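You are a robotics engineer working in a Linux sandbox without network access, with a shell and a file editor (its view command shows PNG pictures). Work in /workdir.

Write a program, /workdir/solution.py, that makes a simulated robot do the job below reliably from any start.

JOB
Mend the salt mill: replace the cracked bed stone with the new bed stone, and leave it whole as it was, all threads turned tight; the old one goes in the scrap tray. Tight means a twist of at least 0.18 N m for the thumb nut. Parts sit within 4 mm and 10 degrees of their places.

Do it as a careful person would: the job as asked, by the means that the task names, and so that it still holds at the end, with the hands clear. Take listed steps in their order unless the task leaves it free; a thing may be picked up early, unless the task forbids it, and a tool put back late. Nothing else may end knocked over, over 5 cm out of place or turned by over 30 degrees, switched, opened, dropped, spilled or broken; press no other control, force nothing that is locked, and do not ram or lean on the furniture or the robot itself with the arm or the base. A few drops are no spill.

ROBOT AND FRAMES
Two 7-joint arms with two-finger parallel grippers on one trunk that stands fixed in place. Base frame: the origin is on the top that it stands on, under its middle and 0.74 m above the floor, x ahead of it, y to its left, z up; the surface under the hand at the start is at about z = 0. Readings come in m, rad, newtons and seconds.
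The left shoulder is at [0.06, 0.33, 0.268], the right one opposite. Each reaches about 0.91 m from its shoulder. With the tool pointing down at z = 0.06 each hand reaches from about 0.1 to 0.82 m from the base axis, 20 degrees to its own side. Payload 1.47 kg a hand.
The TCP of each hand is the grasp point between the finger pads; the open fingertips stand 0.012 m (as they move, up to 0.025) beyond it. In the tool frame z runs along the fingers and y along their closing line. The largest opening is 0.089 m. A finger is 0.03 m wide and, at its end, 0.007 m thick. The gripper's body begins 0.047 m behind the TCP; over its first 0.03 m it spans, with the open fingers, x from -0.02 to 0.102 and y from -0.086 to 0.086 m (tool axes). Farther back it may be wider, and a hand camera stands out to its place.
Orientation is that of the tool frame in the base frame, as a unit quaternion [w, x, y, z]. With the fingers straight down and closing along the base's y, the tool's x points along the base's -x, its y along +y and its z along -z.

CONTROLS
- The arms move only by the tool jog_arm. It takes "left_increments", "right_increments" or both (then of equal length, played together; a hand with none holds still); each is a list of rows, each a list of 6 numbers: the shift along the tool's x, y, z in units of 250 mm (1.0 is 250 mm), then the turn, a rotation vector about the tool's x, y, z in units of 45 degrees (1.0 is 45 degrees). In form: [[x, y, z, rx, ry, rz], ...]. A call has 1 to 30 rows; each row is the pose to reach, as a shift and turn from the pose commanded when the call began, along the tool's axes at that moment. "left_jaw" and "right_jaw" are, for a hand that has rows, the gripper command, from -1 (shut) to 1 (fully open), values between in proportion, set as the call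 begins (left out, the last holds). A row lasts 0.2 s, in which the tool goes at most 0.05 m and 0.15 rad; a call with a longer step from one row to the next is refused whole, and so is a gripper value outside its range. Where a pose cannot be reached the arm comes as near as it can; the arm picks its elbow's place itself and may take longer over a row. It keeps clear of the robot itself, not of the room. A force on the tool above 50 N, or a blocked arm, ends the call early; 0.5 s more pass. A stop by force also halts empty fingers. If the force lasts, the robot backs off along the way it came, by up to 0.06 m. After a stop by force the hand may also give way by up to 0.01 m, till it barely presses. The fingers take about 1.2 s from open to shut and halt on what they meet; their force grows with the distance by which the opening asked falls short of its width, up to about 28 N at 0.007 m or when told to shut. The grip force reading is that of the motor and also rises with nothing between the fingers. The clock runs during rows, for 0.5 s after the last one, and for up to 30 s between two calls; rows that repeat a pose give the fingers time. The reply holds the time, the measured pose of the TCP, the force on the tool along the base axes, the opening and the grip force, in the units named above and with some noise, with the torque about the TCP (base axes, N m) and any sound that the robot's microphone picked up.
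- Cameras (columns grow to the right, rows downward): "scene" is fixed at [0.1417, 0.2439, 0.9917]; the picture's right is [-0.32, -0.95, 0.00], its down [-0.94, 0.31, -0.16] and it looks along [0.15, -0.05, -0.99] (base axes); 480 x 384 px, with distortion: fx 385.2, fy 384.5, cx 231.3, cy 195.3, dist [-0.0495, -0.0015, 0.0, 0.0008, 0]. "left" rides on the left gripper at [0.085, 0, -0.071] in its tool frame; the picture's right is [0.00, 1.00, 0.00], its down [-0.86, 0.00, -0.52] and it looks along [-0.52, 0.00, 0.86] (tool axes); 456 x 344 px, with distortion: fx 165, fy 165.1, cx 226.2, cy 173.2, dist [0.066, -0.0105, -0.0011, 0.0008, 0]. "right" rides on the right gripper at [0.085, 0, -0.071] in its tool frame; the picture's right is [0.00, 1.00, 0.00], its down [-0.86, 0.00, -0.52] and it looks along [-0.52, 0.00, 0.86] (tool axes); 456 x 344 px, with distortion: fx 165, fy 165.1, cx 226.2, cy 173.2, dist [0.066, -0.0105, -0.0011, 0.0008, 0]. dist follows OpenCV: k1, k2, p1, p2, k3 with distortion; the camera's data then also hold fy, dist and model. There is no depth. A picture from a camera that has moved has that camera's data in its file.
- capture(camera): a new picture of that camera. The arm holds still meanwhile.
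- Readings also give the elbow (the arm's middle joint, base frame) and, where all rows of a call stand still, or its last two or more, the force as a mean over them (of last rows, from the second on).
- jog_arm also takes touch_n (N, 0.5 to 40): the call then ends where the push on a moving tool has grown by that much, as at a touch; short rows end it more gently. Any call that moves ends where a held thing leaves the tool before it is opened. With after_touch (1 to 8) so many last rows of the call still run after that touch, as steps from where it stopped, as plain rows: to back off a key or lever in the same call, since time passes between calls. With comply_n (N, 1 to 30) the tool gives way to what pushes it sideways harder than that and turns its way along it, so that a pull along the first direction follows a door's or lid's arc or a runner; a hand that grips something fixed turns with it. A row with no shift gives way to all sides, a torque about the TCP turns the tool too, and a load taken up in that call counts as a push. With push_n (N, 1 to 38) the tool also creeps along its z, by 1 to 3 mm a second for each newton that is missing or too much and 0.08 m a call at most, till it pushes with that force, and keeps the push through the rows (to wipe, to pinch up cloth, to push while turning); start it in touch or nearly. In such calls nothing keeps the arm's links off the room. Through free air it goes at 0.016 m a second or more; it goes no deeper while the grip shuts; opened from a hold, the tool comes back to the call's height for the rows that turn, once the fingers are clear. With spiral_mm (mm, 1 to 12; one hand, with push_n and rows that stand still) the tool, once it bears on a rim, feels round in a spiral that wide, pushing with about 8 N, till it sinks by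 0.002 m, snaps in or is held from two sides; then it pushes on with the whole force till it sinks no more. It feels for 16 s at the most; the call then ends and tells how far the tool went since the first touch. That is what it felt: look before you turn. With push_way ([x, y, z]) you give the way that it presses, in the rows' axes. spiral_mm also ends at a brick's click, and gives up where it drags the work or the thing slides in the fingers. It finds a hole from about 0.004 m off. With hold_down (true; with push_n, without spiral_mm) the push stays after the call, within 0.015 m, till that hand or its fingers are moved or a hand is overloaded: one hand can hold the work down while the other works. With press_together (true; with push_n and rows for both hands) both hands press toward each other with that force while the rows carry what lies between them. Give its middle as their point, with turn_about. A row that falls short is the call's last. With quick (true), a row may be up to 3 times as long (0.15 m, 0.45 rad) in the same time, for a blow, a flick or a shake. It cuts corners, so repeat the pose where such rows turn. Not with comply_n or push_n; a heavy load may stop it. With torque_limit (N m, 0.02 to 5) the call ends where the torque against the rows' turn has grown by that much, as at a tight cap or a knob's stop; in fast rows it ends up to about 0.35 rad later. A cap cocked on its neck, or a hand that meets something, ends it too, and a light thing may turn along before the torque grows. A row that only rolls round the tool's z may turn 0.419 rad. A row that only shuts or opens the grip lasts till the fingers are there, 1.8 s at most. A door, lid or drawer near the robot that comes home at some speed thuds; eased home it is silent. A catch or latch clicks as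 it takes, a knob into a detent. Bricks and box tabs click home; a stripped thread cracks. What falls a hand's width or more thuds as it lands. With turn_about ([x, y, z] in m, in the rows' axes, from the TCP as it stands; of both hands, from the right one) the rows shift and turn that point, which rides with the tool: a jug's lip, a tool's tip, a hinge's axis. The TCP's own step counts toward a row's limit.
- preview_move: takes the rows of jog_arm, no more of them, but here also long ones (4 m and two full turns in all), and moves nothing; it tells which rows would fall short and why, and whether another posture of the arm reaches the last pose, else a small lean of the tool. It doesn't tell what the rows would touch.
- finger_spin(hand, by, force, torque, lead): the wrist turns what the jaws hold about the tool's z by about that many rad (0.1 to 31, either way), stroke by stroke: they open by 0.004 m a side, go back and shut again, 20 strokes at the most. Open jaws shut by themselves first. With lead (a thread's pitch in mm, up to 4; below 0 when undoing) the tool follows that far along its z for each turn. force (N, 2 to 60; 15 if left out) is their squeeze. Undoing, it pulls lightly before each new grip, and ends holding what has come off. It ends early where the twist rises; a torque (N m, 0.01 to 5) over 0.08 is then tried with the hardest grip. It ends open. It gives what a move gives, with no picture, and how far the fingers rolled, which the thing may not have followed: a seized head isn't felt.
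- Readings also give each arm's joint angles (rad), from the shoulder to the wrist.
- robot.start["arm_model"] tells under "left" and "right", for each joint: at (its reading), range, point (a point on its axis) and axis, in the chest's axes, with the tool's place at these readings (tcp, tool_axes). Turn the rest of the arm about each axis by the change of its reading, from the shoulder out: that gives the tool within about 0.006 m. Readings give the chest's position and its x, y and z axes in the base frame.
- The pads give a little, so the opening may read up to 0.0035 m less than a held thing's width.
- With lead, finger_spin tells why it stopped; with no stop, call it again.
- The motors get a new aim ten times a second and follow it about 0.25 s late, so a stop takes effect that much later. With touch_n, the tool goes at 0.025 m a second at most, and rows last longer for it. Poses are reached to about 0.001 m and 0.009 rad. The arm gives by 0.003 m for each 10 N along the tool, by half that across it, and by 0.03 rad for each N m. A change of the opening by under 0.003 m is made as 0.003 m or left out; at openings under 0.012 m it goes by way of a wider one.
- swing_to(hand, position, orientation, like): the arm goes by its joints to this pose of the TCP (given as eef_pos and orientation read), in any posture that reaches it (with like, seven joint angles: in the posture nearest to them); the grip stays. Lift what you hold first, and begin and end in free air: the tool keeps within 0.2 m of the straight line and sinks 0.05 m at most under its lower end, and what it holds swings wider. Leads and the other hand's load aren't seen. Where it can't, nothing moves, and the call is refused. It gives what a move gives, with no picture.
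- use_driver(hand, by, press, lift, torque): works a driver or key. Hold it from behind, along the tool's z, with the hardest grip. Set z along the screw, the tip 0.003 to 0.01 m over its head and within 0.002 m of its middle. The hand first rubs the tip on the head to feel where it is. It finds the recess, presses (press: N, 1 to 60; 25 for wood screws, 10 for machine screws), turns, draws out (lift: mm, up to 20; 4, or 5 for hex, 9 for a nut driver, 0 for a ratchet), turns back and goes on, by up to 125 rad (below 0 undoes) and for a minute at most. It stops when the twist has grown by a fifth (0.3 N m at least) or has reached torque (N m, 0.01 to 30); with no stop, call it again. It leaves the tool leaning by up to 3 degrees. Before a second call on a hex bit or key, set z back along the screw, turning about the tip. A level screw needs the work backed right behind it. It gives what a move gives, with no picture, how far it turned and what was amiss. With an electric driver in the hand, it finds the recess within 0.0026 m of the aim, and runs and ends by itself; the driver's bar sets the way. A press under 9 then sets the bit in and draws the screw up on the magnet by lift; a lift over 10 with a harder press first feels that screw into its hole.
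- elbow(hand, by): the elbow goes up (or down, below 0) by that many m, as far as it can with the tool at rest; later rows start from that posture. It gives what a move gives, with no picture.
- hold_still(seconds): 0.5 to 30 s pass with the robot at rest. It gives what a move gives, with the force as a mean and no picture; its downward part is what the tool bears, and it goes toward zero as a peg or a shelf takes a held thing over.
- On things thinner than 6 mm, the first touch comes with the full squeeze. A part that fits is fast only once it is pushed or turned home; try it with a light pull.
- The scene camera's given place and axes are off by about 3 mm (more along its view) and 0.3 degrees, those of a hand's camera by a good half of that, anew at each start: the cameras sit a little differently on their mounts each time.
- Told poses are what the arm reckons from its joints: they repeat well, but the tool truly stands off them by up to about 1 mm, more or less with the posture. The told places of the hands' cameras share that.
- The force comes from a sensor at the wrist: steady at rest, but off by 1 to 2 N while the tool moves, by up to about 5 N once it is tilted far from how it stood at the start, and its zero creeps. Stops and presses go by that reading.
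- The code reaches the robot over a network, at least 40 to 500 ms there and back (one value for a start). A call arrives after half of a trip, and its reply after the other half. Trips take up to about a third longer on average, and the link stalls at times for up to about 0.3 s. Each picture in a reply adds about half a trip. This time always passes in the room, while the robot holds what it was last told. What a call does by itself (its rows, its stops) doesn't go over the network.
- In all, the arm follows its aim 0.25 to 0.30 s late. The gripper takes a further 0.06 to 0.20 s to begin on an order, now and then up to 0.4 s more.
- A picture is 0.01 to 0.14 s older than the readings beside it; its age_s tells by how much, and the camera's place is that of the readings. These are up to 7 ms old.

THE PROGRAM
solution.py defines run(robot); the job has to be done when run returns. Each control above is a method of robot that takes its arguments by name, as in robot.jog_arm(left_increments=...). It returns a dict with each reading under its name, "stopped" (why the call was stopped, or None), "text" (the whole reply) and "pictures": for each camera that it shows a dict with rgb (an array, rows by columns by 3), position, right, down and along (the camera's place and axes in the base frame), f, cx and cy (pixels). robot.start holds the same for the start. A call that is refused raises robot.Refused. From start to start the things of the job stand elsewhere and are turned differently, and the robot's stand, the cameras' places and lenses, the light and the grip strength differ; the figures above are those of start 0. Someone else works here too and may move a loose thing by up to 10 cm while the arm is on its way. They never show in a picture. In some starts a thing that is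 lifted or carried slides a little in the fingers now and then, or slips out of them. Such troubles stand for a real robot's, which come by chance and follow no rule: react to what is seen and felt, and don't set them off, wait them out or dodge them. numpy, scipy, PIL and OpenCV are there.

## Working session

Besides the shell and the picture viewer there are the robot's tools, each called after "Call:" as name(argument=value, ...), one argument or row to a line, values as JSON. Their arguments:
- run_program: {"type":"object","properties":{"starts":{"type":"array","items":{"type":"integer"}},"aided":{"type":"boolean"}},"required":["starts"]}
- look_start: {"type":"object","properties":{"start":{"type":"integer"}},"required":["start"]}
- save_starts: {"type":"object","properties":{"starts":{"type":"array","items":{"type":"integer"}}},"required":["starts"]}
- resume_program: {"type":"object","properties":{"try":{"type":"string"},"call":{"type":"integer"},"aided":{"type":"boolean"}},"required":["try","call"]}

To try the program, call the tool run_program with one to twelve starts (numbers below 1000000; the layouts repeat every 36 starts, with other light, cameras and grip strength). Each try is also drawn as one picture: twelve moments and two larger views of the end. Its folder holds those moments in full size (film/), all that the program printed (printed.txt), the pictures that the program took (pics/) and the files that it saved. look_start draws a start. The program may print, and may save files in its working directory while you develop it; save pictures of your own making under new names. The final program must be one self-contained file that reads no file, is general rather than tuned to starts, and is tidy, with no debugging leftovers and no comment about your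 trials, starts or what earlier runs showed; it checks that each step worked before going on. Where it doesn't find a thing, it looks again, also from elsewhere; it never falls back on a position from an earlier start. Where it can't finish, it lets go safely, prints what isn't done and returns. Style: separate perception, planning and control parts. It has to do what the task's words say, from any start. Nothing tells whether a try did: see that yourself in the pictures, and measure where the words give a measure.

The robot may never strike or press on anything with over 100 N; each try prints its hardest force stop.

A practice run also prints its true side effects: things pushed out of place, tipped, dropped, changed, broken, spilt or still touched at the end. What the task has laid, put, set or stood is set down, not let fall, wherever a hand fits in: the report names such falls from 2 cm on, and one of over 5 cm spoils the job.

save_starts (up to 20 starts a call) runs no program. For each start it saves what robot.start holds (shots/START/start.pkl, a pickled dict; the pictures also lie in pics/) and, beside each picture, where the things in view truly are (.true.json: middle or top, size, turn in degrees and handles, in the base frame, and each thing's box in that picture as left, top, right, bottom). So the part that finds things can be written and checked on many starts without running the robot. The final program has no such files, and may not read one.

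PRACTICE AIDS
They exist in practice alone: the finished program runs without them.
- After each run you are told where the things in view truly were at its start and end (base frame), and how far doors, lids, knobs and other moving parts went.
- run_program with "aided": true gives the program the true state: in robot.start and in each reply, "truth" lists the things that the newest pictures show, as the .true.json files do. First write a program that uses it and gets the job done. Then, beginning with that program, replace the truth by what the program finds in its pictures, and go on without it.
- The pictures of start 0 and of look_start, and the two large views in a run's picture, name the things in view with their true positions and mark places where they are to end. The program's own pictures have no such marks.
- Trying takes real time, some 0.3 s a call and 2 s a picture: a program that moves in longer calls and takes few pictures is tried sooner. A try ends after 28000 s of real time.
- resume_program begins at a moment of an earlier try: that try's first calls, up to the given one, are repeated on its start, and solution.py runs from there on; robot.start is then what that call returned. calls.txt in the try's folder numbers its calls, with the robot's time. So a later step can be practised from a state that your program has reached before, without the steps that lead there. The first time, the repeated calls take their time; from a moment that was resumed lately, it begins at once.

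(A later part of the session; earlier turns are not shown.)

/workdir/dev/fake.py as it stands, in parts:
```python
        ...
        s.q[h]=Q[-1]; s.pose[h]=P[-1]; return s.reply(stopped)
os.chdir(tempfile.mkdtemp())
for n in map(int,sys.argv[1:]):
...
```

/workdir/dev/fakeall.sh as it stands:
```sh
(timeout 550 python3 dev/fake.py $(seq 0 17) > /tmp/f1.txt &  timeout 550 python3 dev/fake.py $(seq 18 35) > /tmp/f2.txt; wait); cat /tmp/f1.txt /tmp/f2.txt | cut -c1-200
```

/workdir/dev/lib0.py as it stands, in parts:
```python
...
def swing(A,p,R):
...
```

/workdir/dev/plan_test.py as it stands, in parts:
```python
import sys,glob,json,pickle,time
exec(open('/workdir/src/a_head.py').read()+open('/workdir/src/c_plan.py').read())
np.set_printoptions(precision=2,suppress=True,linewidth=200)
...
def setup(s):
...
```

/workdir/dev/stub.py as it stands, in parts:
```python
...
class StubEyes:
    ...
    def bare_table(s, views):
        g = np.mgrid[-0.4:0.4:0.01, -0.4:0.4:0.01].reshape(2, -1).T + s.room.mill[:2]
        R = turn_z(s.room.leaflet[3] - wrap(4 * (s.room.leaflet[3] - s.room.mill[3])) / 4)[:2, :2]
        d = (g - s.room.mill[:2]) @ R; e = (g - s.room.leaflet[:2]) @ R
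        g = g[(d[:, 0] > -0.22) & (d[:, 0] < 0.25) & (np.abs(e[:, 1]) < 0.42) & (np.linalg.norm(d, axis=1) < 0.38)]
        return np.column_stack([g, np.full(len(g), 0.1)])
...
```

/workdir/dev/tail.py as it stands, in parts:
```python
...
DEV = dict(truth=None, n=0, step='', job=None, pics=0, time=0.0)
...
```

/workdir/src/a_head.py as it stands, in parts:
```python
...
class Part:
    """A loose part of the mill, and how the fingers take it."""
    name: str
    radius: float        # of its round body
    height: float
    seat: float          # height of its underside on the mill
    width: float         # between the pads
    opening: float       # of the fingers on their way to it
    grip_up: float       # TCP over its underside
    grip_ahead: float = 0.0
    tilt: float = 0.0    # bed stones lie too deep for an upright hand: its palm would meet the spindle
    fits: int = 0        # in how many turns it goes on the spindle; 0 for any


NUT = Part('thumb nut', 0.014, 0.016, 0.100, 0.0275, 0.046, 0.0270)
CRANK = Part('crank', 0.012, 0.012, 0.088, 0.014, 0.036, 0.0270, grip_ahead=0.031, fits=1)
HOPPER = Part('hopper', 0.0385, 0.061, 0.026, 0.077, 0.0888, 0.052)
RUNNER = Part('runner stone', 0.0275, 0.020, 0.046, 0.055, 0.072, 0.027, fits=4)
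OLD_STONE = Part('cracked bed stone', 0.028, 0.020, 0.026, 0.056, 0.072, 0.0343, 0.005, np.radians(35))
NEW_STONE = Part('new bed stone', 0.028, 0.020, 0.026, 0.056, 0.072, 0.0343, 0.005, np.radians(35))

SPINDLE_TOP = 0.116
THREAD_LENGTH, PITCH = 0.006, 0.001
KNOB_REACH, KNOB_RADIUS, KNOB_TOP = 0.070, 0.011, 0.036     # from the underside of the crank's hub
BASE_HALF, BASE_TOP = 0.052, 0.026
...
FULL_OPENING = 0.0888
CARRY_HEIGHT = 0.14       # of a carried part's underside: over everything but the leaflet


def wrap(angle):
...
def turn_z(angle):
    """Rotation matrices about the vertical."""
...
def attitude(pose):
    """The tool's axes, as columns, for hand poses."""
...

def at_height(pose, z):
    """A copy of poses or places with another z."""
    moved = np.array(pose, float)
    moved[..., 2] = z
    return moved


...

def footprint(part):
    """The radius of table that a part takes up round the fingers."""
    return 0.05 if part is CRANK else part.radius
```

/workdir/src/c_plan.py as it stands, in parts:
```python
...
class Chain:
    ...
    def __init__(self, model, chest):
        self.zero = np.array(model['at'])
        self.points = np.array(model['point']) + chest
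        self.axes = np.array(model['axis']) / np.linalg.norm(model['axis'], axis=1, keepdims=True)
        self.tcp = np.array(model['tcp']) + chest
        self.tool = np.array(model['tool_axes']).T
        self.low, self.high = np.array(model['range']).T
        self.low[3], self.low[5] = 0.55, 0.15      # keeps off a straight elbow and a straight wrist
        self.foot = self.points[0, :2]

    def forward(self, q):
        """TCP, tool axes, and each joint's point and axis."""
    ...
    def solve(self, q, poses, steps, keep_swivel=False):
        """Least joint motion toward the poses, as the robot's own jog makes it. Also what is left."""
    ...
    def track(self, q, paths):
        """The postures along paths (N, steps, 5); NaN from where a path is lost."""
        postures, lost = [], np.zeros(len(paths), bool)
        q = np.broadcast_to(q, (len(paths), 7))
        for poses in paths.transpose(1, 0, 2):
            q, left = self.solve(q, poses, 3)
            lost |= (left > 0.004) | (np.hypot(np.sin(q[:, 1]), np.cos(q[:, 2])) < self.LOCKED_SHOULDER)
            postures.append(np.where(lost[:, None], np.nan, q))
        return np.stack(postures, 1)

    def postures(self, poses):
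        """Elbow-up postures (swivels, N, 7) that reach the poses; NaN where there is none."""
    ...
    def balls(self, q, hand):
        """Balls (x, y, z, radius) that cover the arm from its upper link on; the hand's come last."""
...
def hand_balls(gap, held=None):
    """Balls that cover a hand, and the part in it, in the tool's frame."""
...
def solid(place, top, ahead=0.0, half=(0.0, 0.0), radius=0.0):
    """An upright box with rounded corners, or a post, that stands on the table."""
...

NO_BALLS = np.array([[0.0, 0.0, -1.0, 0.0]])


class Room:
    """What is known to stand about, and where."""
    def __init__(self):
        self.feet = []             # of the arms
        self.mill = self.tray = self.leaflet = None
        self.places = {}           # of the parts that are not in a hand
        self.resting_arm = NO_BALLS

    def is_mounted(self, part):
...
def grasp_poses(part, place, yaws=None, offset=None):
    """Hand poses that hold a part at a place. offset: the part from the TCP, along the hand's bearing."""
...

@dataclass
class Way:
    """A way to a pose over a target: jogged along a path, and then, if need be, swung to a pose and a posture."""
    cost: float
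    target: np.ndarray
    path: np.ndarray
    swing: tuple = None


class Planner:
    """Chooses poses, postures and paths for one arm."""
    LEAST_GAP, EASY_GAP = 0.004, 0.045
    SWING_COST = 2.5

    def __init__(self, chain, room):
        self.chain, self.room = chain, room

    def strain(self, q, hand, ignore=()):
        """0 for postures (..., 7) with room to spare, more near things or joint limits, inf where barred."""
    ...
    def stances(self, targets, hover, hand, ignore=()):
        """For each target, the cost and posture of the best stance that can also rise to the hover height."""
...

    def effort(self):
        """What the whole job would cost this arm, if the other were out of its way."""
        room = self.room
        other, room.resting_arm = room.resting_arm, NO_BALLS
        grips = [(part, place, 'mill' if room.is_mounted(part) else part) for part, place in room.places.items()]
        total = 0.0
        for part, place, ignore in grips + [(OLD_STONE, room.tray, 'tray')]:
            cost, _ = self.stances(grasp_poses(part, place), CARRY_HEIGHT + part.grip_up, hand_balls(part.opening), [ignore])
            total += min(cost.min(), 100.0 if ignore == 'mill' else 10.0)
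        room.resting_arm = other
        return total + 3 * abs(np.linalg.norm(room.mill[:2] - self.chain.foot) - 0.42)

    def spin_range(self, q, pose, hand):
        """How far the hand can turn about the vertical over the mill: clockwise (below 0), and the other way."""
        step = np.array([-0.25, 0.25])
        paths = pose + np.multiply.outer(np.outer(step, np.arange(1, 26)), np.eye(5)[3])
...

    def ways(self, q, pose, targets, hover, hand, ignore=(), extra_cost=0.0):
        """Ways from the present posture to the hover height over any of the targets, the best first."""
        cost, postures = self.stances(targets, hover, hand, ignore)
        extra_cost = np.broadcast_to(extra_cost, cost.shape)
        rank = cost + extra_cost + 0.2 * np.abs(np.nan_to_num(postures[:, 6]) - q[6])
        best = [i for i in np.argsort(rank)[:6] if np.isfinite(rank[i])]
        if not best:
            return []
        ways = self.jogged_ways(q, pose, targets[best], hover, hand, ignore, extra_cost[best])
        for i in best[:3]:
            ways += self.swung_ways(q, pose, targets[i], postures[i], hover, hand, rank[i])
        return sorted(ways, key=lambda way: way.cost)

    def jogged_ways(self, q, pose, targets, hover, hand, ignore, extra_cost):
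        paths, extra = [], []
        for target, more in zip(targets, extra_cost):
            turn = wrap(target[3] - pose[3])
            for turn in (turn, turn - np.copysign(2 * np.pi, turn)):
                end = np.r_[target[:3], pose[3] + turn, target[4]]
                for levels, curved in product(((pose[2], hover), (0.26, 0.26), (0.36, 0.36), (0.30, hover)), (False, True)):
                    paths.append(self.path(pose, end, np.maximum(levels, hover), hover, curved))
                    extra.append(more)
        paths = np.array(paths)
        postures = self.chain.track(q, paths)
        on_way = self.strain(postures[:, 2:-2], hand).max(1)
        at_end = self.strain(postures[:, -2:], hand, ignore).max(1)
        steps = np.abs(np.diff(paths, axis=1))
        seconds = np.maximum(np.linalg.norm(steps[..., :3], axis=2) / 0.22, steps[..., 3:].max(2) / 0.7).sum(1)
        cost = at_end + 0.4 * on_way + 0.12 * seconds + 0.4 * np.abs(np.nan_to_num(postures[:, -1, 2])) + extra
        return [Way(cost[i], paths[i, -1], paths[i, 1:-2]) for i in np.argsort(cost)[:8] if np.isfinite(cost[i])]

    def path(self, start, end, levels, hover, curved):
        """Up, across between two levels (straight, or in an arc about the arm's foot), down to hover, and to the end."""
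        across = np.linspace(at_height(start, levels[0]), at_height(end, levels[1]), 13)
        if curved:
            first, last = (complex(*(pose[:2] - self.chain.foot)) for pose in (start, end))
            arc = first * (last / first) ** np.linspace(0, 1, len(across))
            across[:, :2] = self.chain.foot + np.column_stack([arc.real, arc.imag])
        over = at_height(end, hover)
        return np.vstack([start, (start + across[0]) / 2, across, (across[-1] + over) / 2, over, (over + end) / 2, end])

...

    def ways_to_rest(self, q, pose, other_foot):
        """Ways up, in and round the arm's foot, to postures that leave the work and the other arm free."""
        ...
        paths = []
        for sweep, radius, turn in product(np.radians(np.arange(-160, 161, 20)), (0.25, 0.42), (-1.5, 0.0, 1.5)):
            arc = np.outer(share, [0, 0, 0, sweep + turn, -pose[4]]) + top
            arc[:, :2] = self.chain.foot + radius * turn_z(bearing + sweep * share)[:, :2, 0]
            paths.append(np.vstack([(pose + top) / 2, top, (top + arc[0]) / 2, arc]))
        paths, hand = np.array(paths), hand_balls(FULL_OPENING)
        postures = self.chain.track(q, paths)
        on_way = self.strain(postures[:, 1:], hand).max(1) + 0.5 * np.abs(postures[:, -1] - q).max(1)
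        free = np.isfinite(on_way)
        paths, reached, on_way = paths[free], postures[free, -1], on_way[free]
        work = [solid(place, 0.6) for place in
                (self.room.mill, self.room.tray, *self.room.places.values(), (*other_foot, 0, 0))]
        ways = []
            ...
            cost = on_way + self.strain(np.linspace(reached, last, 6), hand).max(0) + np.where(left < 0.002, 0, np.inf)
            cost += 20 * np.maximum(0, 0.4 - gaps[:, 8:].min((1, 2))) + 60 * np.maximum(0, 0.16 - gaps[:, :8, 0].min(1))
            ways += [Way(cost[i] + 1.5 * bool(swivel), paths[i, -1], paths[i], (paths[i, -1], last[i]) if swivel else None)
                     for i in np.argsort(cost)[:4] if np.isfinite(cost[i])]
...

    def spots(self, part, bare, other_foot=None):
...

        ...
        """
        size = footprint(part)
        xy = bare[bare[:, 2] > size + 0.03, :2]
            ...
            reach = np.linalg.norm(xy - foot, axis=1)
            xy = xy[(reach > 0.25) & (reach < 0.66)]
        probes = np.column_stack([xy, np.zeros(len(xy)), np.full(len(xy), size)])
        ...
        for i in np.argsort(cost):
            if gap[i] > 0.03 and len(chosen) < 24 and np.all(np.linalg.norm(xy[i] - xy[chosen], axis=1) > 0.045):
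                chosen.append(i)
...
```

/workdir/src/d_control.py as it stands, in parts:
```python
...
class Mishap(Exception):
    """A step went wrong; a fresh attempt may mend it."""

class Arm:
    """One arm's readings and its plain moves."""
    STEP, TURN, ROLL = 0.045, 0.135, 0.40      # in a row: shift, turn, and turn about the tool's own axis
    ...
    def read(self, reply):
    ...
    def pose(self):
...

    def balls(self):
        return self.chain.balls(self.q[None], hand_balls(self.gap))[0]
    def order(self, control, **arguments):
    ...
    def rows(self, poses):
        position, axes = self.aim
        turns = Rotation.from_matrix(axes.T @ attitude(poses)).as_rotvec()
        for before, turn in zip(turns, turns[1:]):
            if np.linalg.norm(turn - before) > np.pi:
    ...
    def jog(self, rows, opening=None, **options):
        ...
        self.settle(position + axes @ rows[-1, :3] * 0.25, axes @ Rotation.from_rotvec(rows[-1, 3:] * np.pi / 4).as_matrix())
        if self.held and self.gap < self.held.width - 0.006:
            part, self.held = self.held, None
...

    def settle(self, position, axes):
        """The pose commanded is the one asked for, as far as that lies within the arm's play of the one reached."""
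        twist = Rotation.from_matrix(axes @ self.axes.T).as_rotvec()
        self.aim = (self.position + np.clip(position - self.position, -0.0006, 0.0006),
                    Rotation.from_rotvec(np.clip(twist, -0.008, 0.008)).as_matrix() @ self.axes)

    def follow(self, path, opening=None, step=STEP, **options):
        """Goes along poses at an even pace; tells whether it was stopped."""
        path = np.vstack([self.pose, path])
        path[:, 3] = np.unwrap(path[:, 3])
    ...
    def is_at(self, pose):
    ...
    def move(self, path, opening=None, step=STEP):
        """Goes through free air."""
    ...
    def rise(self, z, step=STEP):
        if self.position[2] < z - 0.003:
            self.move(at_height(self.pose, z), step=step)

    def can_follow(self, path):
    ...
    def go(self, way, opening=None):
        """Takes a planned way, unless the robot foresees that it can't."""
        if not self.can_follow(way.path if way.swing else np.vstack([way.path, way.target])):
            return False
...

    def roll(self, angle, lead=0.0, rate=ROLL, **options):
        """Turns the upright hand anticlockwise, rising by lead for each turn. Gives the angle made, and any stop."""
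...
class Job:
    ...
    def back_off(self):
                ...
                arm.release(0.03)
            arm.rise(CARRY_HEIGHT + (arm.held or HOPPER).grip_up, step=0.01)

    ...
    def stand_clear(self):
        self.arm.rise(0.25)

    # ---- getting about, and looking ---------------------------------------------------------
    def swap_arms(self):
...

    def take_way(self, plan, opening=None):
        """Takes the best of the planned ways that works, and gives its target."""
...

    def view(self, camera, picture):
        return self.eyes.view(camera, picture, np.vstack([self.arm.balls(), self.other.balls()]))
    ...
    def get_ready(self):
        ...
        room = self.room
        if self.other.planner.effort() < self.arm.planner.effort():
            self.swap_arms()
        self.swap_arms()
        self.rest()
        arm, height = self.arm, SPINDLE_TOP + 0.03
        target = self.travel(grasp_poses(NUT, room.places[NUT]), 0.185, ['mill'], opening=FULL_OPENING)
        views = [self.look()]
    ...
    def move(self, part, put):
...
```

```bash
cd /workdir; cat >> dev/fake.py <<'EOF'
EOF
python3 - <<'EOF'
p='/workdir/dev/fake.py'; s=open(p).read()
s=s.replace("os.chdir(tempfile.mkdtemp())",'''_ways=Planner.ways
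def ways(self,q,pose,targets,hover,hand,ignore=(),extra_cost=0.0):
    w=_ways(self,q,pose,targets,hover,hand,ignore,extra_cost)
    if not w:
        c,P=self.stances(targets,hover,hand,ignore); other=self.room.resting_arm; self.room.resting_arm=NO_BALLS; c2,_=self.stances(targets,hover,hand,ignore); self.room.resting_arm=other
        print('NOWAY from',pose.round(2),q.round(1),'to',targets[np.argmin(c)].round(2),P[np.argmin(c)].round(1),'feasible',np.isfinite(c).sum(),'/',len(c),round(c.min(),1),'w/o other',np.isfinite(c2).sum(),'strain here',self.strain(q,hand), 'other',DEV['job'].other.q.round(1),DEV['job'].other.pose.round(2),{p.name[:3]:v[:2].round(2) for p,v in self.room.places.items()})
    return w
Planner.ways=ways
os.chdir(tempfile.mkdtemp())''')
open(p,'w').write(s)
EOF
cat > dev/why.sh <<'EOF'
for s in "$@"; do echo "---- $s"; python3 dev/fake.py $s | cut -c1-500 | grep -v "view\|true" > /tmp/o.txt; grep "== step" /tmp/o.txt | tail -1; grep -B2 -m1 Mishap /tmp/o.txt; done
EOF
bash dev/why.sh 4 5 6 9 11 13 14 20 27 30 35
```

```text
---- 4
== step 1 measure the mill at 0.0 s, real 0 s, cpu 0 s, calls 0
     4.9 swing_t l n=0  p=[0.2122, 0.7214, 0.4] yaw=-20 F=0 Tz=0 g=0.0888 q=[0.3, -0.5, -1.1, 1.7, -0.5, 1.7, 2.0]
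NOWAY from [ 0.32  0.04  0.37 -0.   -0.  ] [ 0.8 -0.1  0.1  1.8  0.   1.5 -2.2] to [ 0.24  0.35  0.13 -1.57  0.  ] [ 1.3  1.   0.   0.8 -0.   1.3 -0.3] feasible 0 / 24 inf w/o other 0 strain here 0.0 other [ 0.3 -0.5 -1.1  1.7 -0.5  1.7  2. ] [ 0.21  0.72  0.4  -0.35 -0.  ] {'thu': array([0.24, 0.35]), 'cra': array([0.24, 0.35]), 'hop': array([0.24, 0.35]), 'run': array([0.24, 0.35]), 'new': array([0.27, 0.2 ])}
Mishap: no clear way was found.
---- 5
== step 3 take the crank off at 120.2 s, real 1 s, cpu 2 s, calls 62
   131.1 jog_arm r n=5  p=[0.3392, 0.2182, 0.1676] yaw=-90 F=0 Tz=0 g=0.014 q=[0.7, 0.6, 0.5, 1.5, -0.3, 1.2, -0.3]
NOWAY from [ 0.34  0.22  0.17 -1.57  0.  ] [ 0.7  0.6  0.5  1.5 -0.3  1.2 -0.3] to [ 0.14  0.29  0.03 -1.57  0.  ] [ 1.4  0.8  0.   1.5 -0.   0.8 -0.1] feasible 0 / 18 inf w/o other 6 strain here 1.360002413392067 other [-1.3 -0.2  0.1  1.7  0.   1.6  2.6] [0.21 0.72 0.4  0.7  0.  ] {'hop': array([0.34, 0.25]), 'run': array([0.34, 0.25]), 'cra': array([0.34, 0.25]), 'new': array([0.19, 0.11]), 'thu': array([ 0.18, -0.03])}
Mishap: no clear way was found.
---- 6
== step 8 fit the runner stone at 250.6 s, real 3 s, cpu 4 s, calls 135
   265.5 jog_arm l n=5  p=[0.4503, 0.5201, 0.1676] yaw=-105 F=0 Tz=0 g=0.055 q=[0.6, -0.1, -1.1, 2.3, -0.1, 0.9, 0.9]
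NOWAY from [ 0.45  0.52  0.17 -1.83  0.  ] [ 0.6 -0.1 -1.1  2.3 -0.1  0.9  0.9] to [ 0.34  0.25  0.07 -2.88  0.  ] [ 0.3 -0.3  0.   2.9 -0.   0.6  0.5] feasible 4 / 4 0.0 w/o other 4 strain here 0.0 other [-0.2 -0.2 -0.7  1.7 -0.1  1.6 -2.3] [ 0.27 -0.69  0.4  -1.75 -0.  ] {'thu': array([0.39, 0.42]), 'cra': array([ 0.42, -0.15]), 'hop': array([0.37, 0.05]), 'new': array([0.34, 0.25])}
Mishap: no clear way was found.
---- 9
== step 9 fit the hopper at 277.9 s, real 4 s, cpu 4 s, calls 153
   293.6 jog_arm l n=5  p=[0.39, 0.64, 0.1926] yaw=-75 F=0 Tz=0 g=0.077 q=[0.9, -0.5, -1.5, 2.1, -0.6, 1.2, 1.5]
NOWAY from [ 0.39  0.64  0.19 -1.31  0.  ] [ 0.9 -0.5 -1.5  2.1 -0.6  1.2  1.5] to [ 0.34  0.35  0.08 -2.36  0.  ] [-0.1 -0.4  0.   2.9 -0.   0.6  0.7] feasible 24 / 24 0.0 w/o other 24 strain here 0.0 other [ 0.1 -0.2 -0.6  1.7 -0.1  1.6 -2.2] [ 0.41 -0.57  0.4  -1.4  -0.  ] {'thu': array([0.34, 0.52]), 'cra': array([ 0.25, -0.02]), 'new': array([0.34, 0.35]), 'run': array([0.34, 0.35])}
Mishap: no clear way was found.
---- 11
== step 11 screw the thumb nut tight at 361.3 s, real 4 s, cpu 5 s, calls 190
   378.8 jog_arm l n=5  p=[0.104, -0.116, 0.1676] yaw=84 F=0 Tz=0 g=0.0275 q=[0.5, 0.0, 1.0, 2.2, -0.0, 0.9, -0.2]
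NOWAY from [ 0.1  -0.12  0.17  1.47 -0.  ] [ 0.5  0.   1.   2.2 -0.   0.9 -0.2] to [ 0.13  0.06  0.13 -0.26  0.  ] [ 1.3 -0.5  0.   2.8  0.   0.8 -2.1] feasible 24 / 24 0.0 w/o other 24 strain here 0.0 other [ 0.1 -0.9 -1.   1.7 -0.8  1.9 -2.5] [-0.01 -0.74  0.4  -1.75 -0.  ] {'cra': array([0.13, 0.06]), 'new': array([0.13, 0.06]), 'run': array([0.13, 0.06]), 'hop': array([0.13, 0.06])}
Mishap: no clear way was found.
---- 13
== step 2 take the thumb nut off at 15.7 s, real 1 s, cpu 1 s, calls 14
    18.8 jog_arm r n=1  p=[0.2895, 0.2999, 0.157] yaw=45 F=0 Tz=0 g=0.046 q=[1.1, 0.8, 0.2, 1.1, -0.2, 1.3, -2.6]
    21.0 jog_arm r n=7 {'touch_n': 5.0} p=[0.2895, 0.2999, 0.127] yaw=45 F=0 Tz=0 g=0.046 q=[1.1, 0.8, 0.2, 1.1, -0.2, 1.2, -2.6]
Mishap: there is no room to turn the nut.
---- 14
== step 10 fit the crank at 306.1 s, real 4 s, cpu 4 s, calls 169
== step 10 fit the crank at 306.1 s, real 4 s, cpu 4 s, calls 169
NOWAY from [ 0.34  0.25  0.19  2.36 -0.  ] [ 0.6  0.8  0.8  1.2 -0.6  1.4  2.2] to [ 0.14  0.1   0.03 -2.62  0.  ] [1.4 0.3 0.  2.4 0.  0.5 0.9] feasible 1 / 1 0.7 w/o other 1 strain here 0.0 other [-1.2 -0.8 -0.4  2.1 -0.3  1.8  1.9] [-0.03  0.56  0.4   0.25  0.  ] {'thu': array([0.25, 0.09]), 'cra': array([ 0.32, -0.18]), 'new': array([0.34, 0.25]), 'run': array([0.34, 0.25]), 'hop': array([0.34, 0.25])}
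Mishap: no clear way was found.
---- 20
== step 4 take the hopper off at 147.1 s, real 2 s, cpu 2 s, calls 75
   160.0 jog_arm r n=10  p=[0.417, 0.219, 0.1926] yaw=-30 F=0 Tz=0 g=0.077 q=[0.9, 0.7, 0.1, 1.2, -0.1, 1.3, -1.6]
NOWAY from [ 0.42  0.22  0.19 -0.52 -0.  ] [ 0.9  0.7  0.1  1.2 -0.1  1.3 -1.6] to [0.05 0.14 0.05 0.52 0.  ] [ 0.4  0.9  1.4  2.2 -1.1  1.1 -1.3] feasible 11 / 12 1.9 w/o other 11 strain here 1.360000302394231 other [-1.7 -0.3 -0.8  1.7 -0.2  1.6  1.6] [-0.32  0.52  0.4   0.94 -0.  ] {'run': array([0.42, 0.22]), 'cra': array([ 0.21, -0.07]), 'new': array([0.32, 0.03]), 'thu': array([0.18, 0.04])}
Mishap: no clear way was found.
---- 27
== step 6 scrap the cracked bed stone at 204.1 s, real 2 s, cpu 3 s, calls 106
== step 6 scrap the cracked bed stone at 204.1 s, real 2 s, cpu 3 s, calls 106
NOWAY from [0.21 0.17 0.17 0.26 0.  ] [ 0.5  0.3  0.8  1.9 -0.3  1.  -1.9] to [0.14 0.06 0.06 0.   0.61] [ 1.1  0.3  0.   2.3  0.7  1.  -2.5] feasible 11 / 24 0.0 w/o other 13 strain here 2.535727198875723 other [ 0.7 -0.8 -0.3  2.1 -0.2  1.7 -2.3] [ 0.31  0.28  0.4   0.35 -0.  ] {'cra': array([ 0.42, -0.12]), 'new': array([ 0.32, -0.09]), 'thu': array([ 0.17, -0.11]), 'hop': array([0.29, 0.02]), 'run': array([0.21, 0.17])}
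Mishap: no clear way was found.
---- 30
== step 7 fit the new bed stone at 216.7 s, real 3 s, cpu 3 s, calls 115
== step 7 fit the new bed stone at 216.7 s, real 3 s, cpu 3 s, calls 115
NOWAY from [ 0.17  0.07  0.17 -0.99  0.61] [ 0.7 -0.3  0.4  2.6  1.   0.8 -1.8] to [0.13 0.22 0.03 2.9  0.61] [ 1.6  0.7  0.   1.7 -0.7  1.1  2.3] feasible 0 / 24 inf w/o other 11 strain here 0.0 other [-1.3 -0.2 -0.3  1.7 -0.   1.6  2.7] [ 0.06  0.75  0.4   1.05 -0.  ] {'new': array([0.14, 0.22]), 'thu': array([0.37, 0.09]), 'cra': array([0.17, 0.08]), 'hop': array([0.3 , 0.15]), 'run': array([0.4 , 0.16])}
Mishap: no clear way was found.
---- 35
== step 7 fit the new bed stone at 215.3 s, real 3 s, cpu 4 s, calls 115
== step 7 fit the new bed stone at 215.3 s, real 3 s, cpu 4 s, calls 115
NOWAY from [0.28 0.07 0.17 1.26 0.61] [ 0.3 -0.5  0.2  2.7  0.9  1.  -1.9] to [0.46 0.12 0.03 5.85 0.61] [-0.2  0.9  0.9  1.6 -0.6  1.6 -2.7] feasible 3 / 24 3.0 w/o other 5 strain here 0.0 other [ 0.6 -0.2  0.1  1.7  0.   1.6 -2.4] [ 0.37 -0.05  0.4  -0.   -0.  ] {'new': array([0.45, 0.13]), 'thu': array([0.54, 0.33]), 'cra': array([0.28, 0.06]), 'hop': array([0.53, 0.46]), 'run': array([0.65, 0.29])}
Mishap: no clear way was found.
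```

```bash
cd /workdir; cat > dev/t.py <<'EOF'
exec(open('/workdir/dev/plan_test.py').read().split("if __name__")[0])
d,ch,room=setup(4)
c=ch['right']; print(d['arm_model']['right']['range'])
P=Planner(c,room); hb=hand_balls(FULL_OPENING)
g=grasp_poses(NUT,room.places[NUT])[:1]
for z in (0.127,0.167,0.185,0.192,0.2,0.21,0.22,0.24):
    q=c.postures(at_height(g,z)); print(z,q[:,0,3],P.strain(q,hb,['mill'])[:,0])
q=c.postures(g)
rise=np.linspace(g,at_height(g,0.185),3,axis=1)[:,1:]
print(c.track(q[0],rise))
for q4 in (0.2,0.3,0.4,0.5,0.6,0.7):
    t,_,pts,_=c.forward(np.array([[0,1.0,0,q4,0,1.4,0]])); print(q4,np.linalg.norm(pts[0,5]-pts[0,0]),np.linalg.norm(pts[0,5]-pts[0,1]))
EOF
python3 dev/t.py
```

```text
[[-3.05433, 3.05433], [-2.02458, 2.05949], [-3.05433, 3.05433], [-0.05236, 3.15905], [-3.05433, 3.05433], [-1.65806, 3.10669], [-3.05433, 3.05433]]
0.127 [0.79 0.78 0.75 0.72 0.78 0.75 0.72] [0.31 0.31 0.45 0.67 0.31 0.86 2.39]
0.167 [0.64 0.63 0.59 0.56 0.63 0.59 0.56] [1.28 1.39 1.65  inf 1.39 1.65  inf]
0.185 [0.47 0.44 0.41 0.33 0.44 0.41 0.33] [inf inf inf inf inf inf inf]
0.192 [0.31  nan  nan  nan  nan  nan  nan] [inf inf inf inf inf inf inf]
0.2 [nan nan nan nan nan nan nan] [inf inf inf inf inf inf inf]
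0.21 [nan nan nan nan nan nan nan] [inf inf inf inf inf inf inf]
0.22 [nan nan nan nan nan nan nan] [inf inf inf inf inf inf inf]
0.24 [nan nan nan nan nan nan nan] [inf inf inf inf inf inf inf]
[[[ 1.31  1.02  0.    0.7  -0.    1.42 -0.26]
  [ 1.31  1.1   0.    0.48 -0.    1.57 -0.26]]]
0.2 0.6457535366015632 0.6457535366015632
0.3 0.6481588365042995 0.6481588365042995
0.4 0.648955131351905 0.648955131351905
0.5 0.6481403901118364 0.6481403901118364
0.6 0.6457166908684496 0.6457166908684496
0.7 0.641690216774124 0.641690216774124
```

```bash
cd /workdir; python3 - <<'EOF'
p='/workdir/src/a_head.py'; s=open(p).read()
s=s.replace('''    fits: int = 0        # in how many turns it goes on the spindle; 0 for any

''','''    fits: int = 0        # in how many turns it goes on the spindle; 0 for any

    @property
    def hover(self):
        """The TCP's height where ways begin and end: the part clears the spindle, and a stretched arm still reaches."""
        return min(0.14 + self.grip_up, 0.176)

    @property
    def footprint(self):
        """The radius of table that it takes up round the fingers."""
        return 0.05 if self.fits == 1 else self.radius

''')
s=s[:s.index("def footprint(part)")]
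s=s.replace("0.077, 0.0888, 0.052)","0.077, 0.0888, 0.048)")
s=s.replace("CARRY_HEIGHT = 0.14       # of a carried part's underside: over everything but the leaflet\n","")
open(p,'w').write(s)

p='/workdir/src/c_plan.py'; s=open(p).read()
s=s.replace("footprint(part)","part.footprint")
s=s.replace("self.low[3], self.low[5] = 0.55, 0.15 ","self.low[3], self.low[5] = 0.48, 0.15 ")
s=s.replace("q, left = self.solve(q, poses, 3)\n            lost |= (left > 0.004)","q, left = self.solve(q, poses, 4)\n            lost |= (left > 0.002)")
old=s[s.index("@dataclass\nclass Way"):s.index("class Planner")]
new='''@dataclass
class Way:
    """A way to a pose over a target: jogged along a path, and then, if need be, swung to a pose."""
    cost: float
    target: np.ndarray
    path: np.ndarray
    posture: np.ndarray        # at its end
    swing: np.ndarray = None


'''
s=s.replace(old,new)
old=s[s.index("    def effort"):s.index("    def spin_range")]
new='''    def effort(self, resting_arm):
        """What the whole job would cost this arm, with the other one resting so."""
        room = self.room
        other, room.resting_arm = room.resting_arm, resting_arm
        grips = [(part, place, 'mill' if room.is_mounted(part) else part) for part, place in room.places.items()]
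        total = 0.0
        for part, place, ignore in grips + [(OLD_STONE, room.tray, 'tray')]:
            cost, _ = self.stances(grasp_poses(part, place), part.hover, hand_balls(part.opening), [ignore])
            total += min(cost.min(), 100.0 if ignore == 'mill' else 10.0)
        room.resting_arm = other
        return total + 6 * abs(np.linalg.norm(room.mill[:2] - self.chain.foot) - 0.4)

'''
s=s.replace(old,new)
old=s[s.index("    def ways(self"):s.index("    def ways_to_rest")]
new='''    def ways(self, q, pose, targets, hover, hand, ignore=(), extra_cost=0.0):
        """Ways from the present posture to the hover height over any of the targets, the best first."""
        cost, postures = self.stances(targets, hover, hand, ignore)
        extra_cost = np.broadcast_to(extra_cost, cost.shape)
        rank = cost + extra_cost + 0.2 * np.abs(np.nan_to_num(postures[:, 6]) - q[6])
        best = [i for i in np.argsort(rank)[:10] if np.isfinite(rank[i])]
        if not best:
            return []
        ways = self.jogged_ways(q, pose, targets[best], hover, hand, ignore, extra_cost[best])
        for i in best[:4]:
            ways += self.swung_ways(q, pose, targets[i], postures[i], hover, hand, rank[i])
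        return sorted(ways, key=lambda way: way.cost)

    def jogged_ways(self, q, pose, targets, hover, hand, ignore, extra_cost):
        share = np.linspace(0, 1, 13)
        slope = max(pose[2], hover) * (1 - share) + hover * share
        profiles = [slope, slope + 0.08 * np.sin(np.pi * share), np.maximum(slope, 0.26), np.maximum(slope, 0.36)]
        paths, extra = [], []
        for target, more in zip(targets, extra_cost):
            turn = wrap(target[3] - pose[3])
            for turn, heights, curved in product((turn, turn - np.copysign(2 * np.pi, turn)), profiles, (False, True)):
                paths.append(self.path(pose, np.r_[target[:3], pose[3] + turn, target[4]], heights, hover, curved))
                extra.append(more)
        paths = np.array(paths)
        postures = self.chain.track(q, paths)
        on_way = self.strain(postures[:, 2:-2], hand).max(1)
        at_end = self.strain(postures[:, -2:], hand, ignore).max(1)
        steps = np.abs(np.diff(paths, axis=1))
        seconds = np.maximum(np.linalg.norm(steps[..., :3], axis=2) / 0.22, steps[..., 3:].max(2) / 0.7).sum(1)
        swivel = np.nan_to_num(postures[:, -1, 2])
        cost = at_end + 0.5 * on_way + 0.12 * seconds + 2 * swivel ** 2 + extra
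        return [Way(cost[i], paths[i, -1], paths[i, 1:-2], postures[i, -3])
                for i in np.argsort(cost)[:8] if np.isfinite(cost[i])]

    def path(self, start, end, heights, hover, curved):
        """Up, across at these heights (straight, or in an arc about the arm's foot), down to hover, and to the end."""
        across = at_height(np.linspace(start, end, len(heights)), heights)
        if curved:
            first, last = (complex(*(pose[:2] - self.chain.foot)) for pose in (start, end))
            arc = first * (last / first) ** np.linspace(0, 1, len(across))
            across[:, :2] = self.chain.foot + np.column_stack([arc.real, arc.imag])
        over = at_height(end, hover)
        return np.vstack([start, (start + across[0]) / 2, across, (across[-1] + over) / 2, over, (over + end) / 2, end])

    def swung_ways(self, q, pose, target, posture, hover, hand, cost):
        """A change of posture, made high up if it can be, because the tool's path is then the robot's own."""
        levels = np.array([0.36, 0.28, 0.22, 0.0])
        firsts = at_height(np.tile(pose, (4, 1)), np.maximum(levels, pose[2]))
        lasts = at_height(np.tile(target, (4, 1)), np.maximum(levels, hover))
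        rises = self.chain.track(q, np.linspace(pose, firsts, 5, axis=1))[:, -1]
        rises[firsts[:, 2] == pose[2]] = q
        ends = self.chain.track(posture, np.linspace(target, lasts, 5, axis=1))[:, -1]
        strain = self.strain(np.linspace(rises[:, None], ends[None], 14)[1:], hand).max(0)
        lowness = 6 * np.maximum(0, 0.3 - firsts[:, 2, None]) + 6 * np.maximum(0, 0.3 - lasts[:, 2])
        total = cost + self.SWING_COST + 0.6 * strain + lowness
        i, k = np.unravel_index(np.argmin(total), total.shape)
        return [Way(total[i, k], target, firsts[i, None], ends[k], lasts[k])] if np.isfinite(total[i, k]) else []

'''
s=s.replace(old,new)
s=s.replace("(0.25, 0.42), (-1.5, 0.0, 1.5)","(0.2, 0.3, 0.42), (-1.5, 0.0, 1.5)")
s=s.replace("+ 0.5 * np.abs(postures[:, -1] - q).max(1)","+ 0.3 * np.abs(postures[:, -1] - q).max(1)")
s=s.replace("paths[i], (paths[i, -1], last[i]) if swivel else None)","paths[i], last[i], paths[i, -1] if swivel else None)")
s=s.replace("60 * np.maximum(0, 0.16 - gaps[:, :8, 0].min(1))","40 * np.maximum(0, 0.18 - gaps[:, :8, :-1].min(1)).sum(1).clip(0, 0.3)")
s=s.replace("NO_BALLS = np.array([[0.0, 0.0, -1.0, 0.0]])\n\n\n","").replace("self.resting_arm = NO_BALLS","self.resting_arm = None    # its balls")
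s=s.replace('''        work = [solid(place, 0.6) for place in
                (self.room.mill, self.room.tray, *self.room.places.values(), (*other_foot, 0, 0))]''','''        loose = [place for part, place in self.room.places.items() if not self.room.is_mounted(part)]
        work = [solid(place, 0.6) for place in (self.room.mill, self.room.mill, self.room.tray, *loose, (*other_foot, 0, 0))]''')
open(p,'w').write(s)

p='/workdir/src/d_control.py'; s=open(p).read()
s=s.replace("CARRY_HEIGHT + part.grip_up","part.hover").replace("CARRY_HEIGHT + (arm.held or HOPPER).grip_up","(arm.held or NUT).hover").replace("footprint(part)","part.footprint")
s=s.replace("room.places[NUT]), 0.185, ['mill']","room.places[NUT]), NUT.hover, ['mill']")
old=s[s.index("        if not self.can_follow(way.path if"):s.index("    def roll(")]
new='''        if not self.can_follow(np.vstack([way.path, way.target]) if way.swing is None else way.path):
            return False
        self.move(way.path, opening)
        if way.swing is not None:
            self.order('swing_to', hand=self.side, position=way.swing[:3].tolist(), like=way.posture.tolist(),
                       orientation=np.roll(Rotation.from_matrix(attitude(way.swing)).as_quat(), 1).tolist())
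            self.settle(way.swing[:3], attitude(way.swing))
            if not self.is_at(way.swing):
                raise Mishap('the arm was stopped on its way')
        return True

'''
s=s.replace(old,new)
old=s[s.index("    def take_way"):s.index("    def view(self")]
new='''    def take_way(self, ways, opening=None):
        """Takes the first of the ways that the robot can follow, and gives its target; None if there is none."""
        return next((way.target for way in ways[:6] if self.arm.go(way, opening)), None)

    def travel(self, targets, hover, ignore=(), extra_cost=0.0, opening=None):
        """Brings the hand to the hover height over the best of the targets, and gives that one."""
        arm = self.arm
        hand = hand_balls(opening or arm.gap, arm.held)
        if not np.isfinite(arm.planner.stances(targets, hover, hand, ignore)[0]).any():
            raise OutOfReach('the hand cannot stand there')
        for detours in range(3):
            if detours:
                self.take_way(arm.planner.detours(arm.q, arm.pose, targets[0], hand))
            target = self.take_way(arm.planner.ways(arm.q, arm.pose, targets, hover, hand, ignore, extra_cost), opening)
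            if target is not None:
                if not arm.is_at(at_height(target, hover)):
                    arm.move(at_height(target, hover))
                return target
        raise OutOfReach('no clear way was found')

    def ways_to_rest(self):
        return self.arm.planner.ways_to_rest(self.arm.q, self.arm.pose, self.other.chain.foot)

    def hand_over(self):
        """Takes the working arm out of the way, and goes on with the other."""
        self.take_way(self.ways_to_rest())
        self.swap_arms()

    def choose_arm(self):
        """Goes on with the arm that has the easier job once the other is out of its way."""
        efforts = []
        for _ in range(2):
            rest = [way.posture for way in self.ways_to_rest()] + [self.arm.q]
            efforts.append(self.other.planner.effort(self.arm.chain.balls(rest[0][None], hand_balls(FULL_OPENING))[0]))
            self.swap_arms()
        if efforts[1] < efforts[0]:
            self.swap_arms()
        self.hand_over()

'''
s=s.replace(old,new)
s=s.replace('''        if self.other.planner.effort() < self.arm.planner.effort():
            self.swap_arms()
        self.swap_arms()
        self.rest()
''','''        self.choose_arm()
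''')
s=s.replace('''class Arm:
''','''class OutOfReach(Mishap):
    """The working arm has no way to a pose."""


class Arm:
''')
open(p,'w').write(s)

p='/workdir/src/c_plan.py'; s=open(p).read()
s=s.replace('''    def ways_to_rest(''','''    def detours(self, q, pose, target, hand):
        """Ways to roomy poses, high up and at some distance, from which a target may be easier to get to."""
        toward = np.arctan2(*((pose[:2] + target[:2]) / 2 - self.chain.foot)[::-1])
        stops = np.array([[*(self.chain.foot + radius * turn_z(toward + aside)[:2, 0]), 0.3, yaw, 0.0] for radius, aside, yaw
                          in product((0.3, 0.45), np.linspace(-1, 1, 5), pose[3] + np.arange(6) * np.pi / 3)])
        stops = stops[np.linalg.norm(stops[:, :3] - pose[:3], axis=1) > 0.05]
        return self.ways(q, pose, stops, 0.3, hand, extra_cost=4 * np.linalg.norm(stops[:, :2] - target[:2], axis=1))

    def ways_to_rest(''')
open(p,'w').write(s)
p='/workdir/dev/fake.py'; s=open(p).read()
s=s.replace("self.room.resting_arm=NO_BALLS","self.room.resting_arm=np.array([[0,0,-1.,0]])")
open(p,'w').write(s)
EOF
python3 dev/build.py stub; bash dev/fakeall.sh
```

```text
0 left least gap 0.051 swings 1 cpu 9 ['DONE at 492.2 s, real 9 s, cpu 10 s, calls 255']
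1 left least gap 0.020 swings 0 cpu 9 ['DONE at 478.7 s, real 9 s, cpu 18 s, calls 257']
2 left least gap 0.046 swings 2 cpu 9 ['DONE at 479.5 s, real 9 s, cpu 28 s, calls 251']
3 right least gap 0.019 swings 0 cpu 9 ['DONE at 479.3 s, real 9 s, cpu 36 s, calls 253']
4 right least gap -9.000 swings 2 cpu 8 ['LIMIT [ 1.2292  1.0467  0.2478  0.6325 -0.215   1.4782  0.0368] [[nan nan nan nan nan nan nan]', 'DONE at 468.2 s, real 8 s, cpu 44 s, calls 255']
5 left least gap 0.049 swings 0 cpu 9 ['DONE at 458.5 s, real 9 s, cpu 53 s, calls 247']
6 left least gap 0.066 swings 0 cpu 10 ['DONE at 468.5 s, real 10 s, cpu 63 s, calls 247']
7 right least gap 0.019 swings 0 cpu 9 ['DONE at 481.7 s, real 9 s, cpu 72 s, calls 252']
8 left least gap 0.025 swings 0 cpu 10 ['DONE at 468.7 s, real 10 s, cpu 82 s, calls 252']
9 left least gap 0.019 swings 2 cpu 10 ['DONE at 485.9 s, real 10 s, cpu 91 s, calls 252']
10 left least gap 0.035 swings 2 cpu 10 ['DONE at 474.9 s, real 10 s, cpu 101 s, calls 256']
11 right least gap 0.021 swings 0 cpu 9 ['DONE at 493.9 s, real 9 s, cpu 109 s, calls 258']
12 right least gap 0.013 swings 2 cpu 9 ['DONE at 485.3 s, real 9 s, cpu 118 s, calls 255']
13 right least gap 0.020 swings 0 cpu 8 ['DONE at 479.3 s, real 8 s, cpu 126 s, calls 253']
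14 left least gap 0.030 swings 0 cpu 9 ['DONE at 466.5 s, real 9 s, cpu 135 s, calls 247']
15 left least gap 0.046 swings 0 cpu 9 ['DONE at 470.1 s, real 9 s, cpu 144 s, calls 247']
16 left least gap 0.026 swings 0 cpu 8 ['DONE at 462.7 s, real 8 s, cpu 152 s, calls 247']
17 right least gap 0.027 swings 0 cpu 8 ['DONE at 477.3 s, real 8 s, cpu 160 s, calls 252']
18 left least gap 0.056 swings 2 cpu 10 ['DONE at 471.6 s, real 10 s, cpu 10 s, calls 251']
19 left least gap 0.046 swings 0 cpu 9 ['DONE at 468.1 s, real 9 s, cpu 20 s, calls 247']
20 left least gap 0.037 swings 0 cpu 10 ['DONE at 472.7 s, real 10 s, cpu 29 s, calls 252']
21 left least gap 0.057 swings 2 cpu 9 ['DONE at 480.1 s, real 9 s, cpu 39 s, calls 251']
22 left least gap 0.042 swings 0 cpu 9 ['DONE at 474.1 s, real 9 s, cpu 48 s, calls 247']
23 left least gap 0.003 swings 1 cpu 9 ['DONE at 495.8 s, real 9 s, cpu 57 s, calls 255']
24 left least gap 0.052 swings 2 cpu 9 ['DONE at 484.5 s, real 9 s, cpu 66 s, calls 251']
25 left least gap 0.030 swings 0 cpu 10 ['DONE at 471.1 s, real 10 s, cpu 75 s, calls 247']
26 right least gap 0.017 swings 1 cpu 3 ['Mishap: the hand cannot stand there.', 'Mishap: the hand cannot stand there.', 'Mishap: the hand cannot stand there.', 'Mishap: the hand cannot stand there.',
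27 right least gap 0.021 swings 2 cpu 9 ['DONE at 496.9 s, real 9 s, cpu 87 s, calls 262']
28 right least gap 0.021 swings 2 cpu 9 ['DONE at 489.9 s, real 9 s, cpu 96 s, calls 261']
29 right least gap 0.026 swings 1 cpu 9 ['DONE at 473.1 s, real 9 s, cpu 104 s, calls 253']
30 left least gap 0.036 swings 2 cpu 9 ['DONE at 479.8 s, real 9 s, cpu 113 s, calls 251']
31 left least gap 0.019 swings 1 cpu 9 ['DONE at 479.0 s, real 9 s, cpu 121 s, calls 258']
32 right least gap 0.020 swings 0 cpu 8 ['DONE at 480.3 s, real 8 s, cpu 130 s, calls 253']
33 left least gap 0.035 swings 0 cpu 9 ['DONE at 471.3 s, real 9 s, cpu 139 s, calls 247']
34 left least gap 0.050 swings 0 cpu 9 ['DONE at 466.1 s, real 9 s, cpu 148 s, calls 249']
35 left least gap 0.016 swings 1 cpu 9 ['DONE at 465.6 s, real 9 s, cpu 157 s, calls 249']
```

```bash
cd /workdir; python3 - <<'EOF'
p='/workdir/src/c_plan.py'; s=open(p).read()
s=s.replace("paths.append(np.vstack([(pose + top) / 2, top, (top + arc[0]) / 2, arc]))","paths.append(np.vstack([np.linspace(pose, arc[0], 5)[1:-1], arc]))")
open(p,'w').write(s)
p='/workdir/src/d_control.py'; s=open(p).read()
s=s.replace('''        self.arm.rise(0.25)
''','''        arm = self.arm
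        arm.rise(NUT.hover)
        self.take_way(arm.planner.detours(arm.q, arm.pose, arm.pose, hand_balls(arm.gap)))
''')
open(p,'w').write(s)
EOF
python3 dev/build.py stub; bash dev/why.sh 26; grep "swing\| l " /tmp/o.txt | head -4;  python3 dev/fake.py 4 | tail -5 | cut -c1-200
```

```text
---- 26
== step 3 take the crank off at 120.9 s, real 2 s, cpu 3 s, calls 63
   130.2 jog_arm r n=1 {'right_jaw': -1.0} p=[0.2403, 0.3196, 0.1156] yaw=-90 F=0 Tz=0 g=0.014 q=[1.3, 0.8, 0.1, 1.1, -0.1, 1.2, -0.2]
   132.0 jog_arm r n=5  p=[0.2406, 0.3202, 0.1676] yaw=-91 F=0 Tz=0 g=0.014 q=[1.3, 0.8, 0.1, 1.0, -0.1, 1.3, -0.2]
Mishap: the hand cannot stand there.
     2.1 jog_arm l n=5  p=[0.2119, 0.7216, 0.4] yaw=-20 F=0 Tz=0 g=0.0888 q=[-1.3, -0.2, 0.1, 1.7, 0.0, 1.6, 1.6]
     4.8 swing_t l n=0  p=[0.2119, 0.7215, 0.4] yaw=-20 F=0 Tz=0 g=0.0888 q=[0.4, -0.6, -1.1, 1.7, -0.5, 1.7, 2.1]
   142.2 swing_t r n=0  p=[0.1806, 0.1035, 0.36] yaw=-92 F=0 Tz=0 g=0.0888 q=[1.3, -0.1, -0.0, 1.8, -0.0, 1.5, -0.2]
26 right least gap 0.017 swings 2 cpu 3 ['Mishap: the hand cannot stand there.', 'Mishap: the hand cannot stand there.', 'Mishap: the hand cannot stand there.', 'Mishap: the hand cannot stand there.', 'Mishap: the hand cannot stand there.', 'Mishap: the hand cannot stand there.']
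   468.1 jog_arm r n=1  p=[0.24, 0.35, 0.1682] yaw=-103 F=0 Tz=0 g=0.046 q=[1.2, 1.0, 0.2, 0.6, -0.2, 1.5, 0.0]
   471.2 swing_t r n=0  p=[0.1751, 0.1049, 0.36] yaw=137 F=0 Tz=0 g=0.046 q=[1.3, -0.1, -0.0, 1.8, 0.0, 1.5, 2.1]
DONE at 471.2 s, real 8 s, cpu 8 s, calls 257

4 right least gap 0.016 swings 3 cpu 8 ['DONE at 471.2 s, real 8 s, cpu 8 s, calls 257']
```

```bash
cd /workdir; python3 - <<'EOF'
p='/workdir/src/d_control.py'; s=open(p).read()
old=s[s.index("    @property\n    def pose"):s.index("    def balls(self)")]
new='''    @property
    def pose(self):
        return pose_of(self.position, self.axes)

'''
s=s.replace(old,new)
old=s[s.index("        position, axes = self.aim\n        self.settle("):s.index("        if self.held and self.gap")]
new='''        position, axes = self.aim
        self.settle(position + axes @ rows[-1, :3] * 0.25, axes @ Rotation.from_rotvec(rows[-1, 3:] * np.pi / 4).as_matrix())
'''
s=s.replace(old,new)
old=s[s.index("    def settle("):s.index("    def follow(")]
new='''    def settle(self, position, axes):
        """The pose commanded lies between the one asked for and the one reached, or at the latter after a stop."""
        shift, twist = position - self.position, Rotation.from_matrix(axes @ self.axes.T).as_rotvec()
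        self.aim = (self.position + 0.65 * shift * (np.abs(shift) < 0.0015),
                    Rotation.from_rotvec(0.65 * twist * (np.abs(twist).max() < 0.02)).as_matrix() @ self.axes)

'''
s=s.replace(old,new)
s=s.replace("path = np.vstack([self.pose, path])","path = np.vstack([pose_of(*self.aim), path])")
s=s.replace("self.move(at_height(self.pose, z), step=step)","self.move(at_height(pose_of(*self.aim), z), step=step)")
open(p,'w').write(s)
p='/workdir/src/a_head.py'; s=open(p).read()
s=s.replace('''def at_height(''','''def pose_of(position, axes):
    """The hand pose for a TCP and the tool's axes."""
    yaw = np.arctan2(-axes[0, 1], axes[1, 1])
    fingers = axes[:, 2] @ turn_z(yaw)
    return np.r_[position, yaw, np.arctan2(-fingers[0], -fingers[2])]


def at_height(''')
open(p,'w').write(s)
p='/workdir/src/c_plan.py'; s=open(p).read()
s=s.replace("len(chosen) < 24","len(chosen) < 30").replace("(reach < 0.66)","(reach < 0.66)")
open(p,'w').write(s)
p='/workdir/dev/stub.py'; s=open(p).read()
s=s.replace("np.mgrid[-0.4:0.4:0.01, -0.4:0.4:0.01]","np.mgrid[-0.6:0.6:0.01, -0.6:0.6:0.01]").replace("axis=1) < 0.38","axis=1) < 0.55")
open(p,'w').write(s)
EOF
python3 dev/build.py stub; python3 dev/fake.py 26 4 11 | cut -c1-200
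```

```text
26 right least gap 0.008 swings 2 cpu 9 ['DONE at 498.0 s, real 9 s, cpu 9 s, calls 258']
4 right least gap 0.016 swings 3 cpu 8 ['DONE at 475.9 s, real 8 s, cpu 18 s, calls 257']
11 right least gap 0.021 swings 2 cpu 10 ['DONE at 522.6 s, real 10 s, cpu 27 s, calls 265']
```

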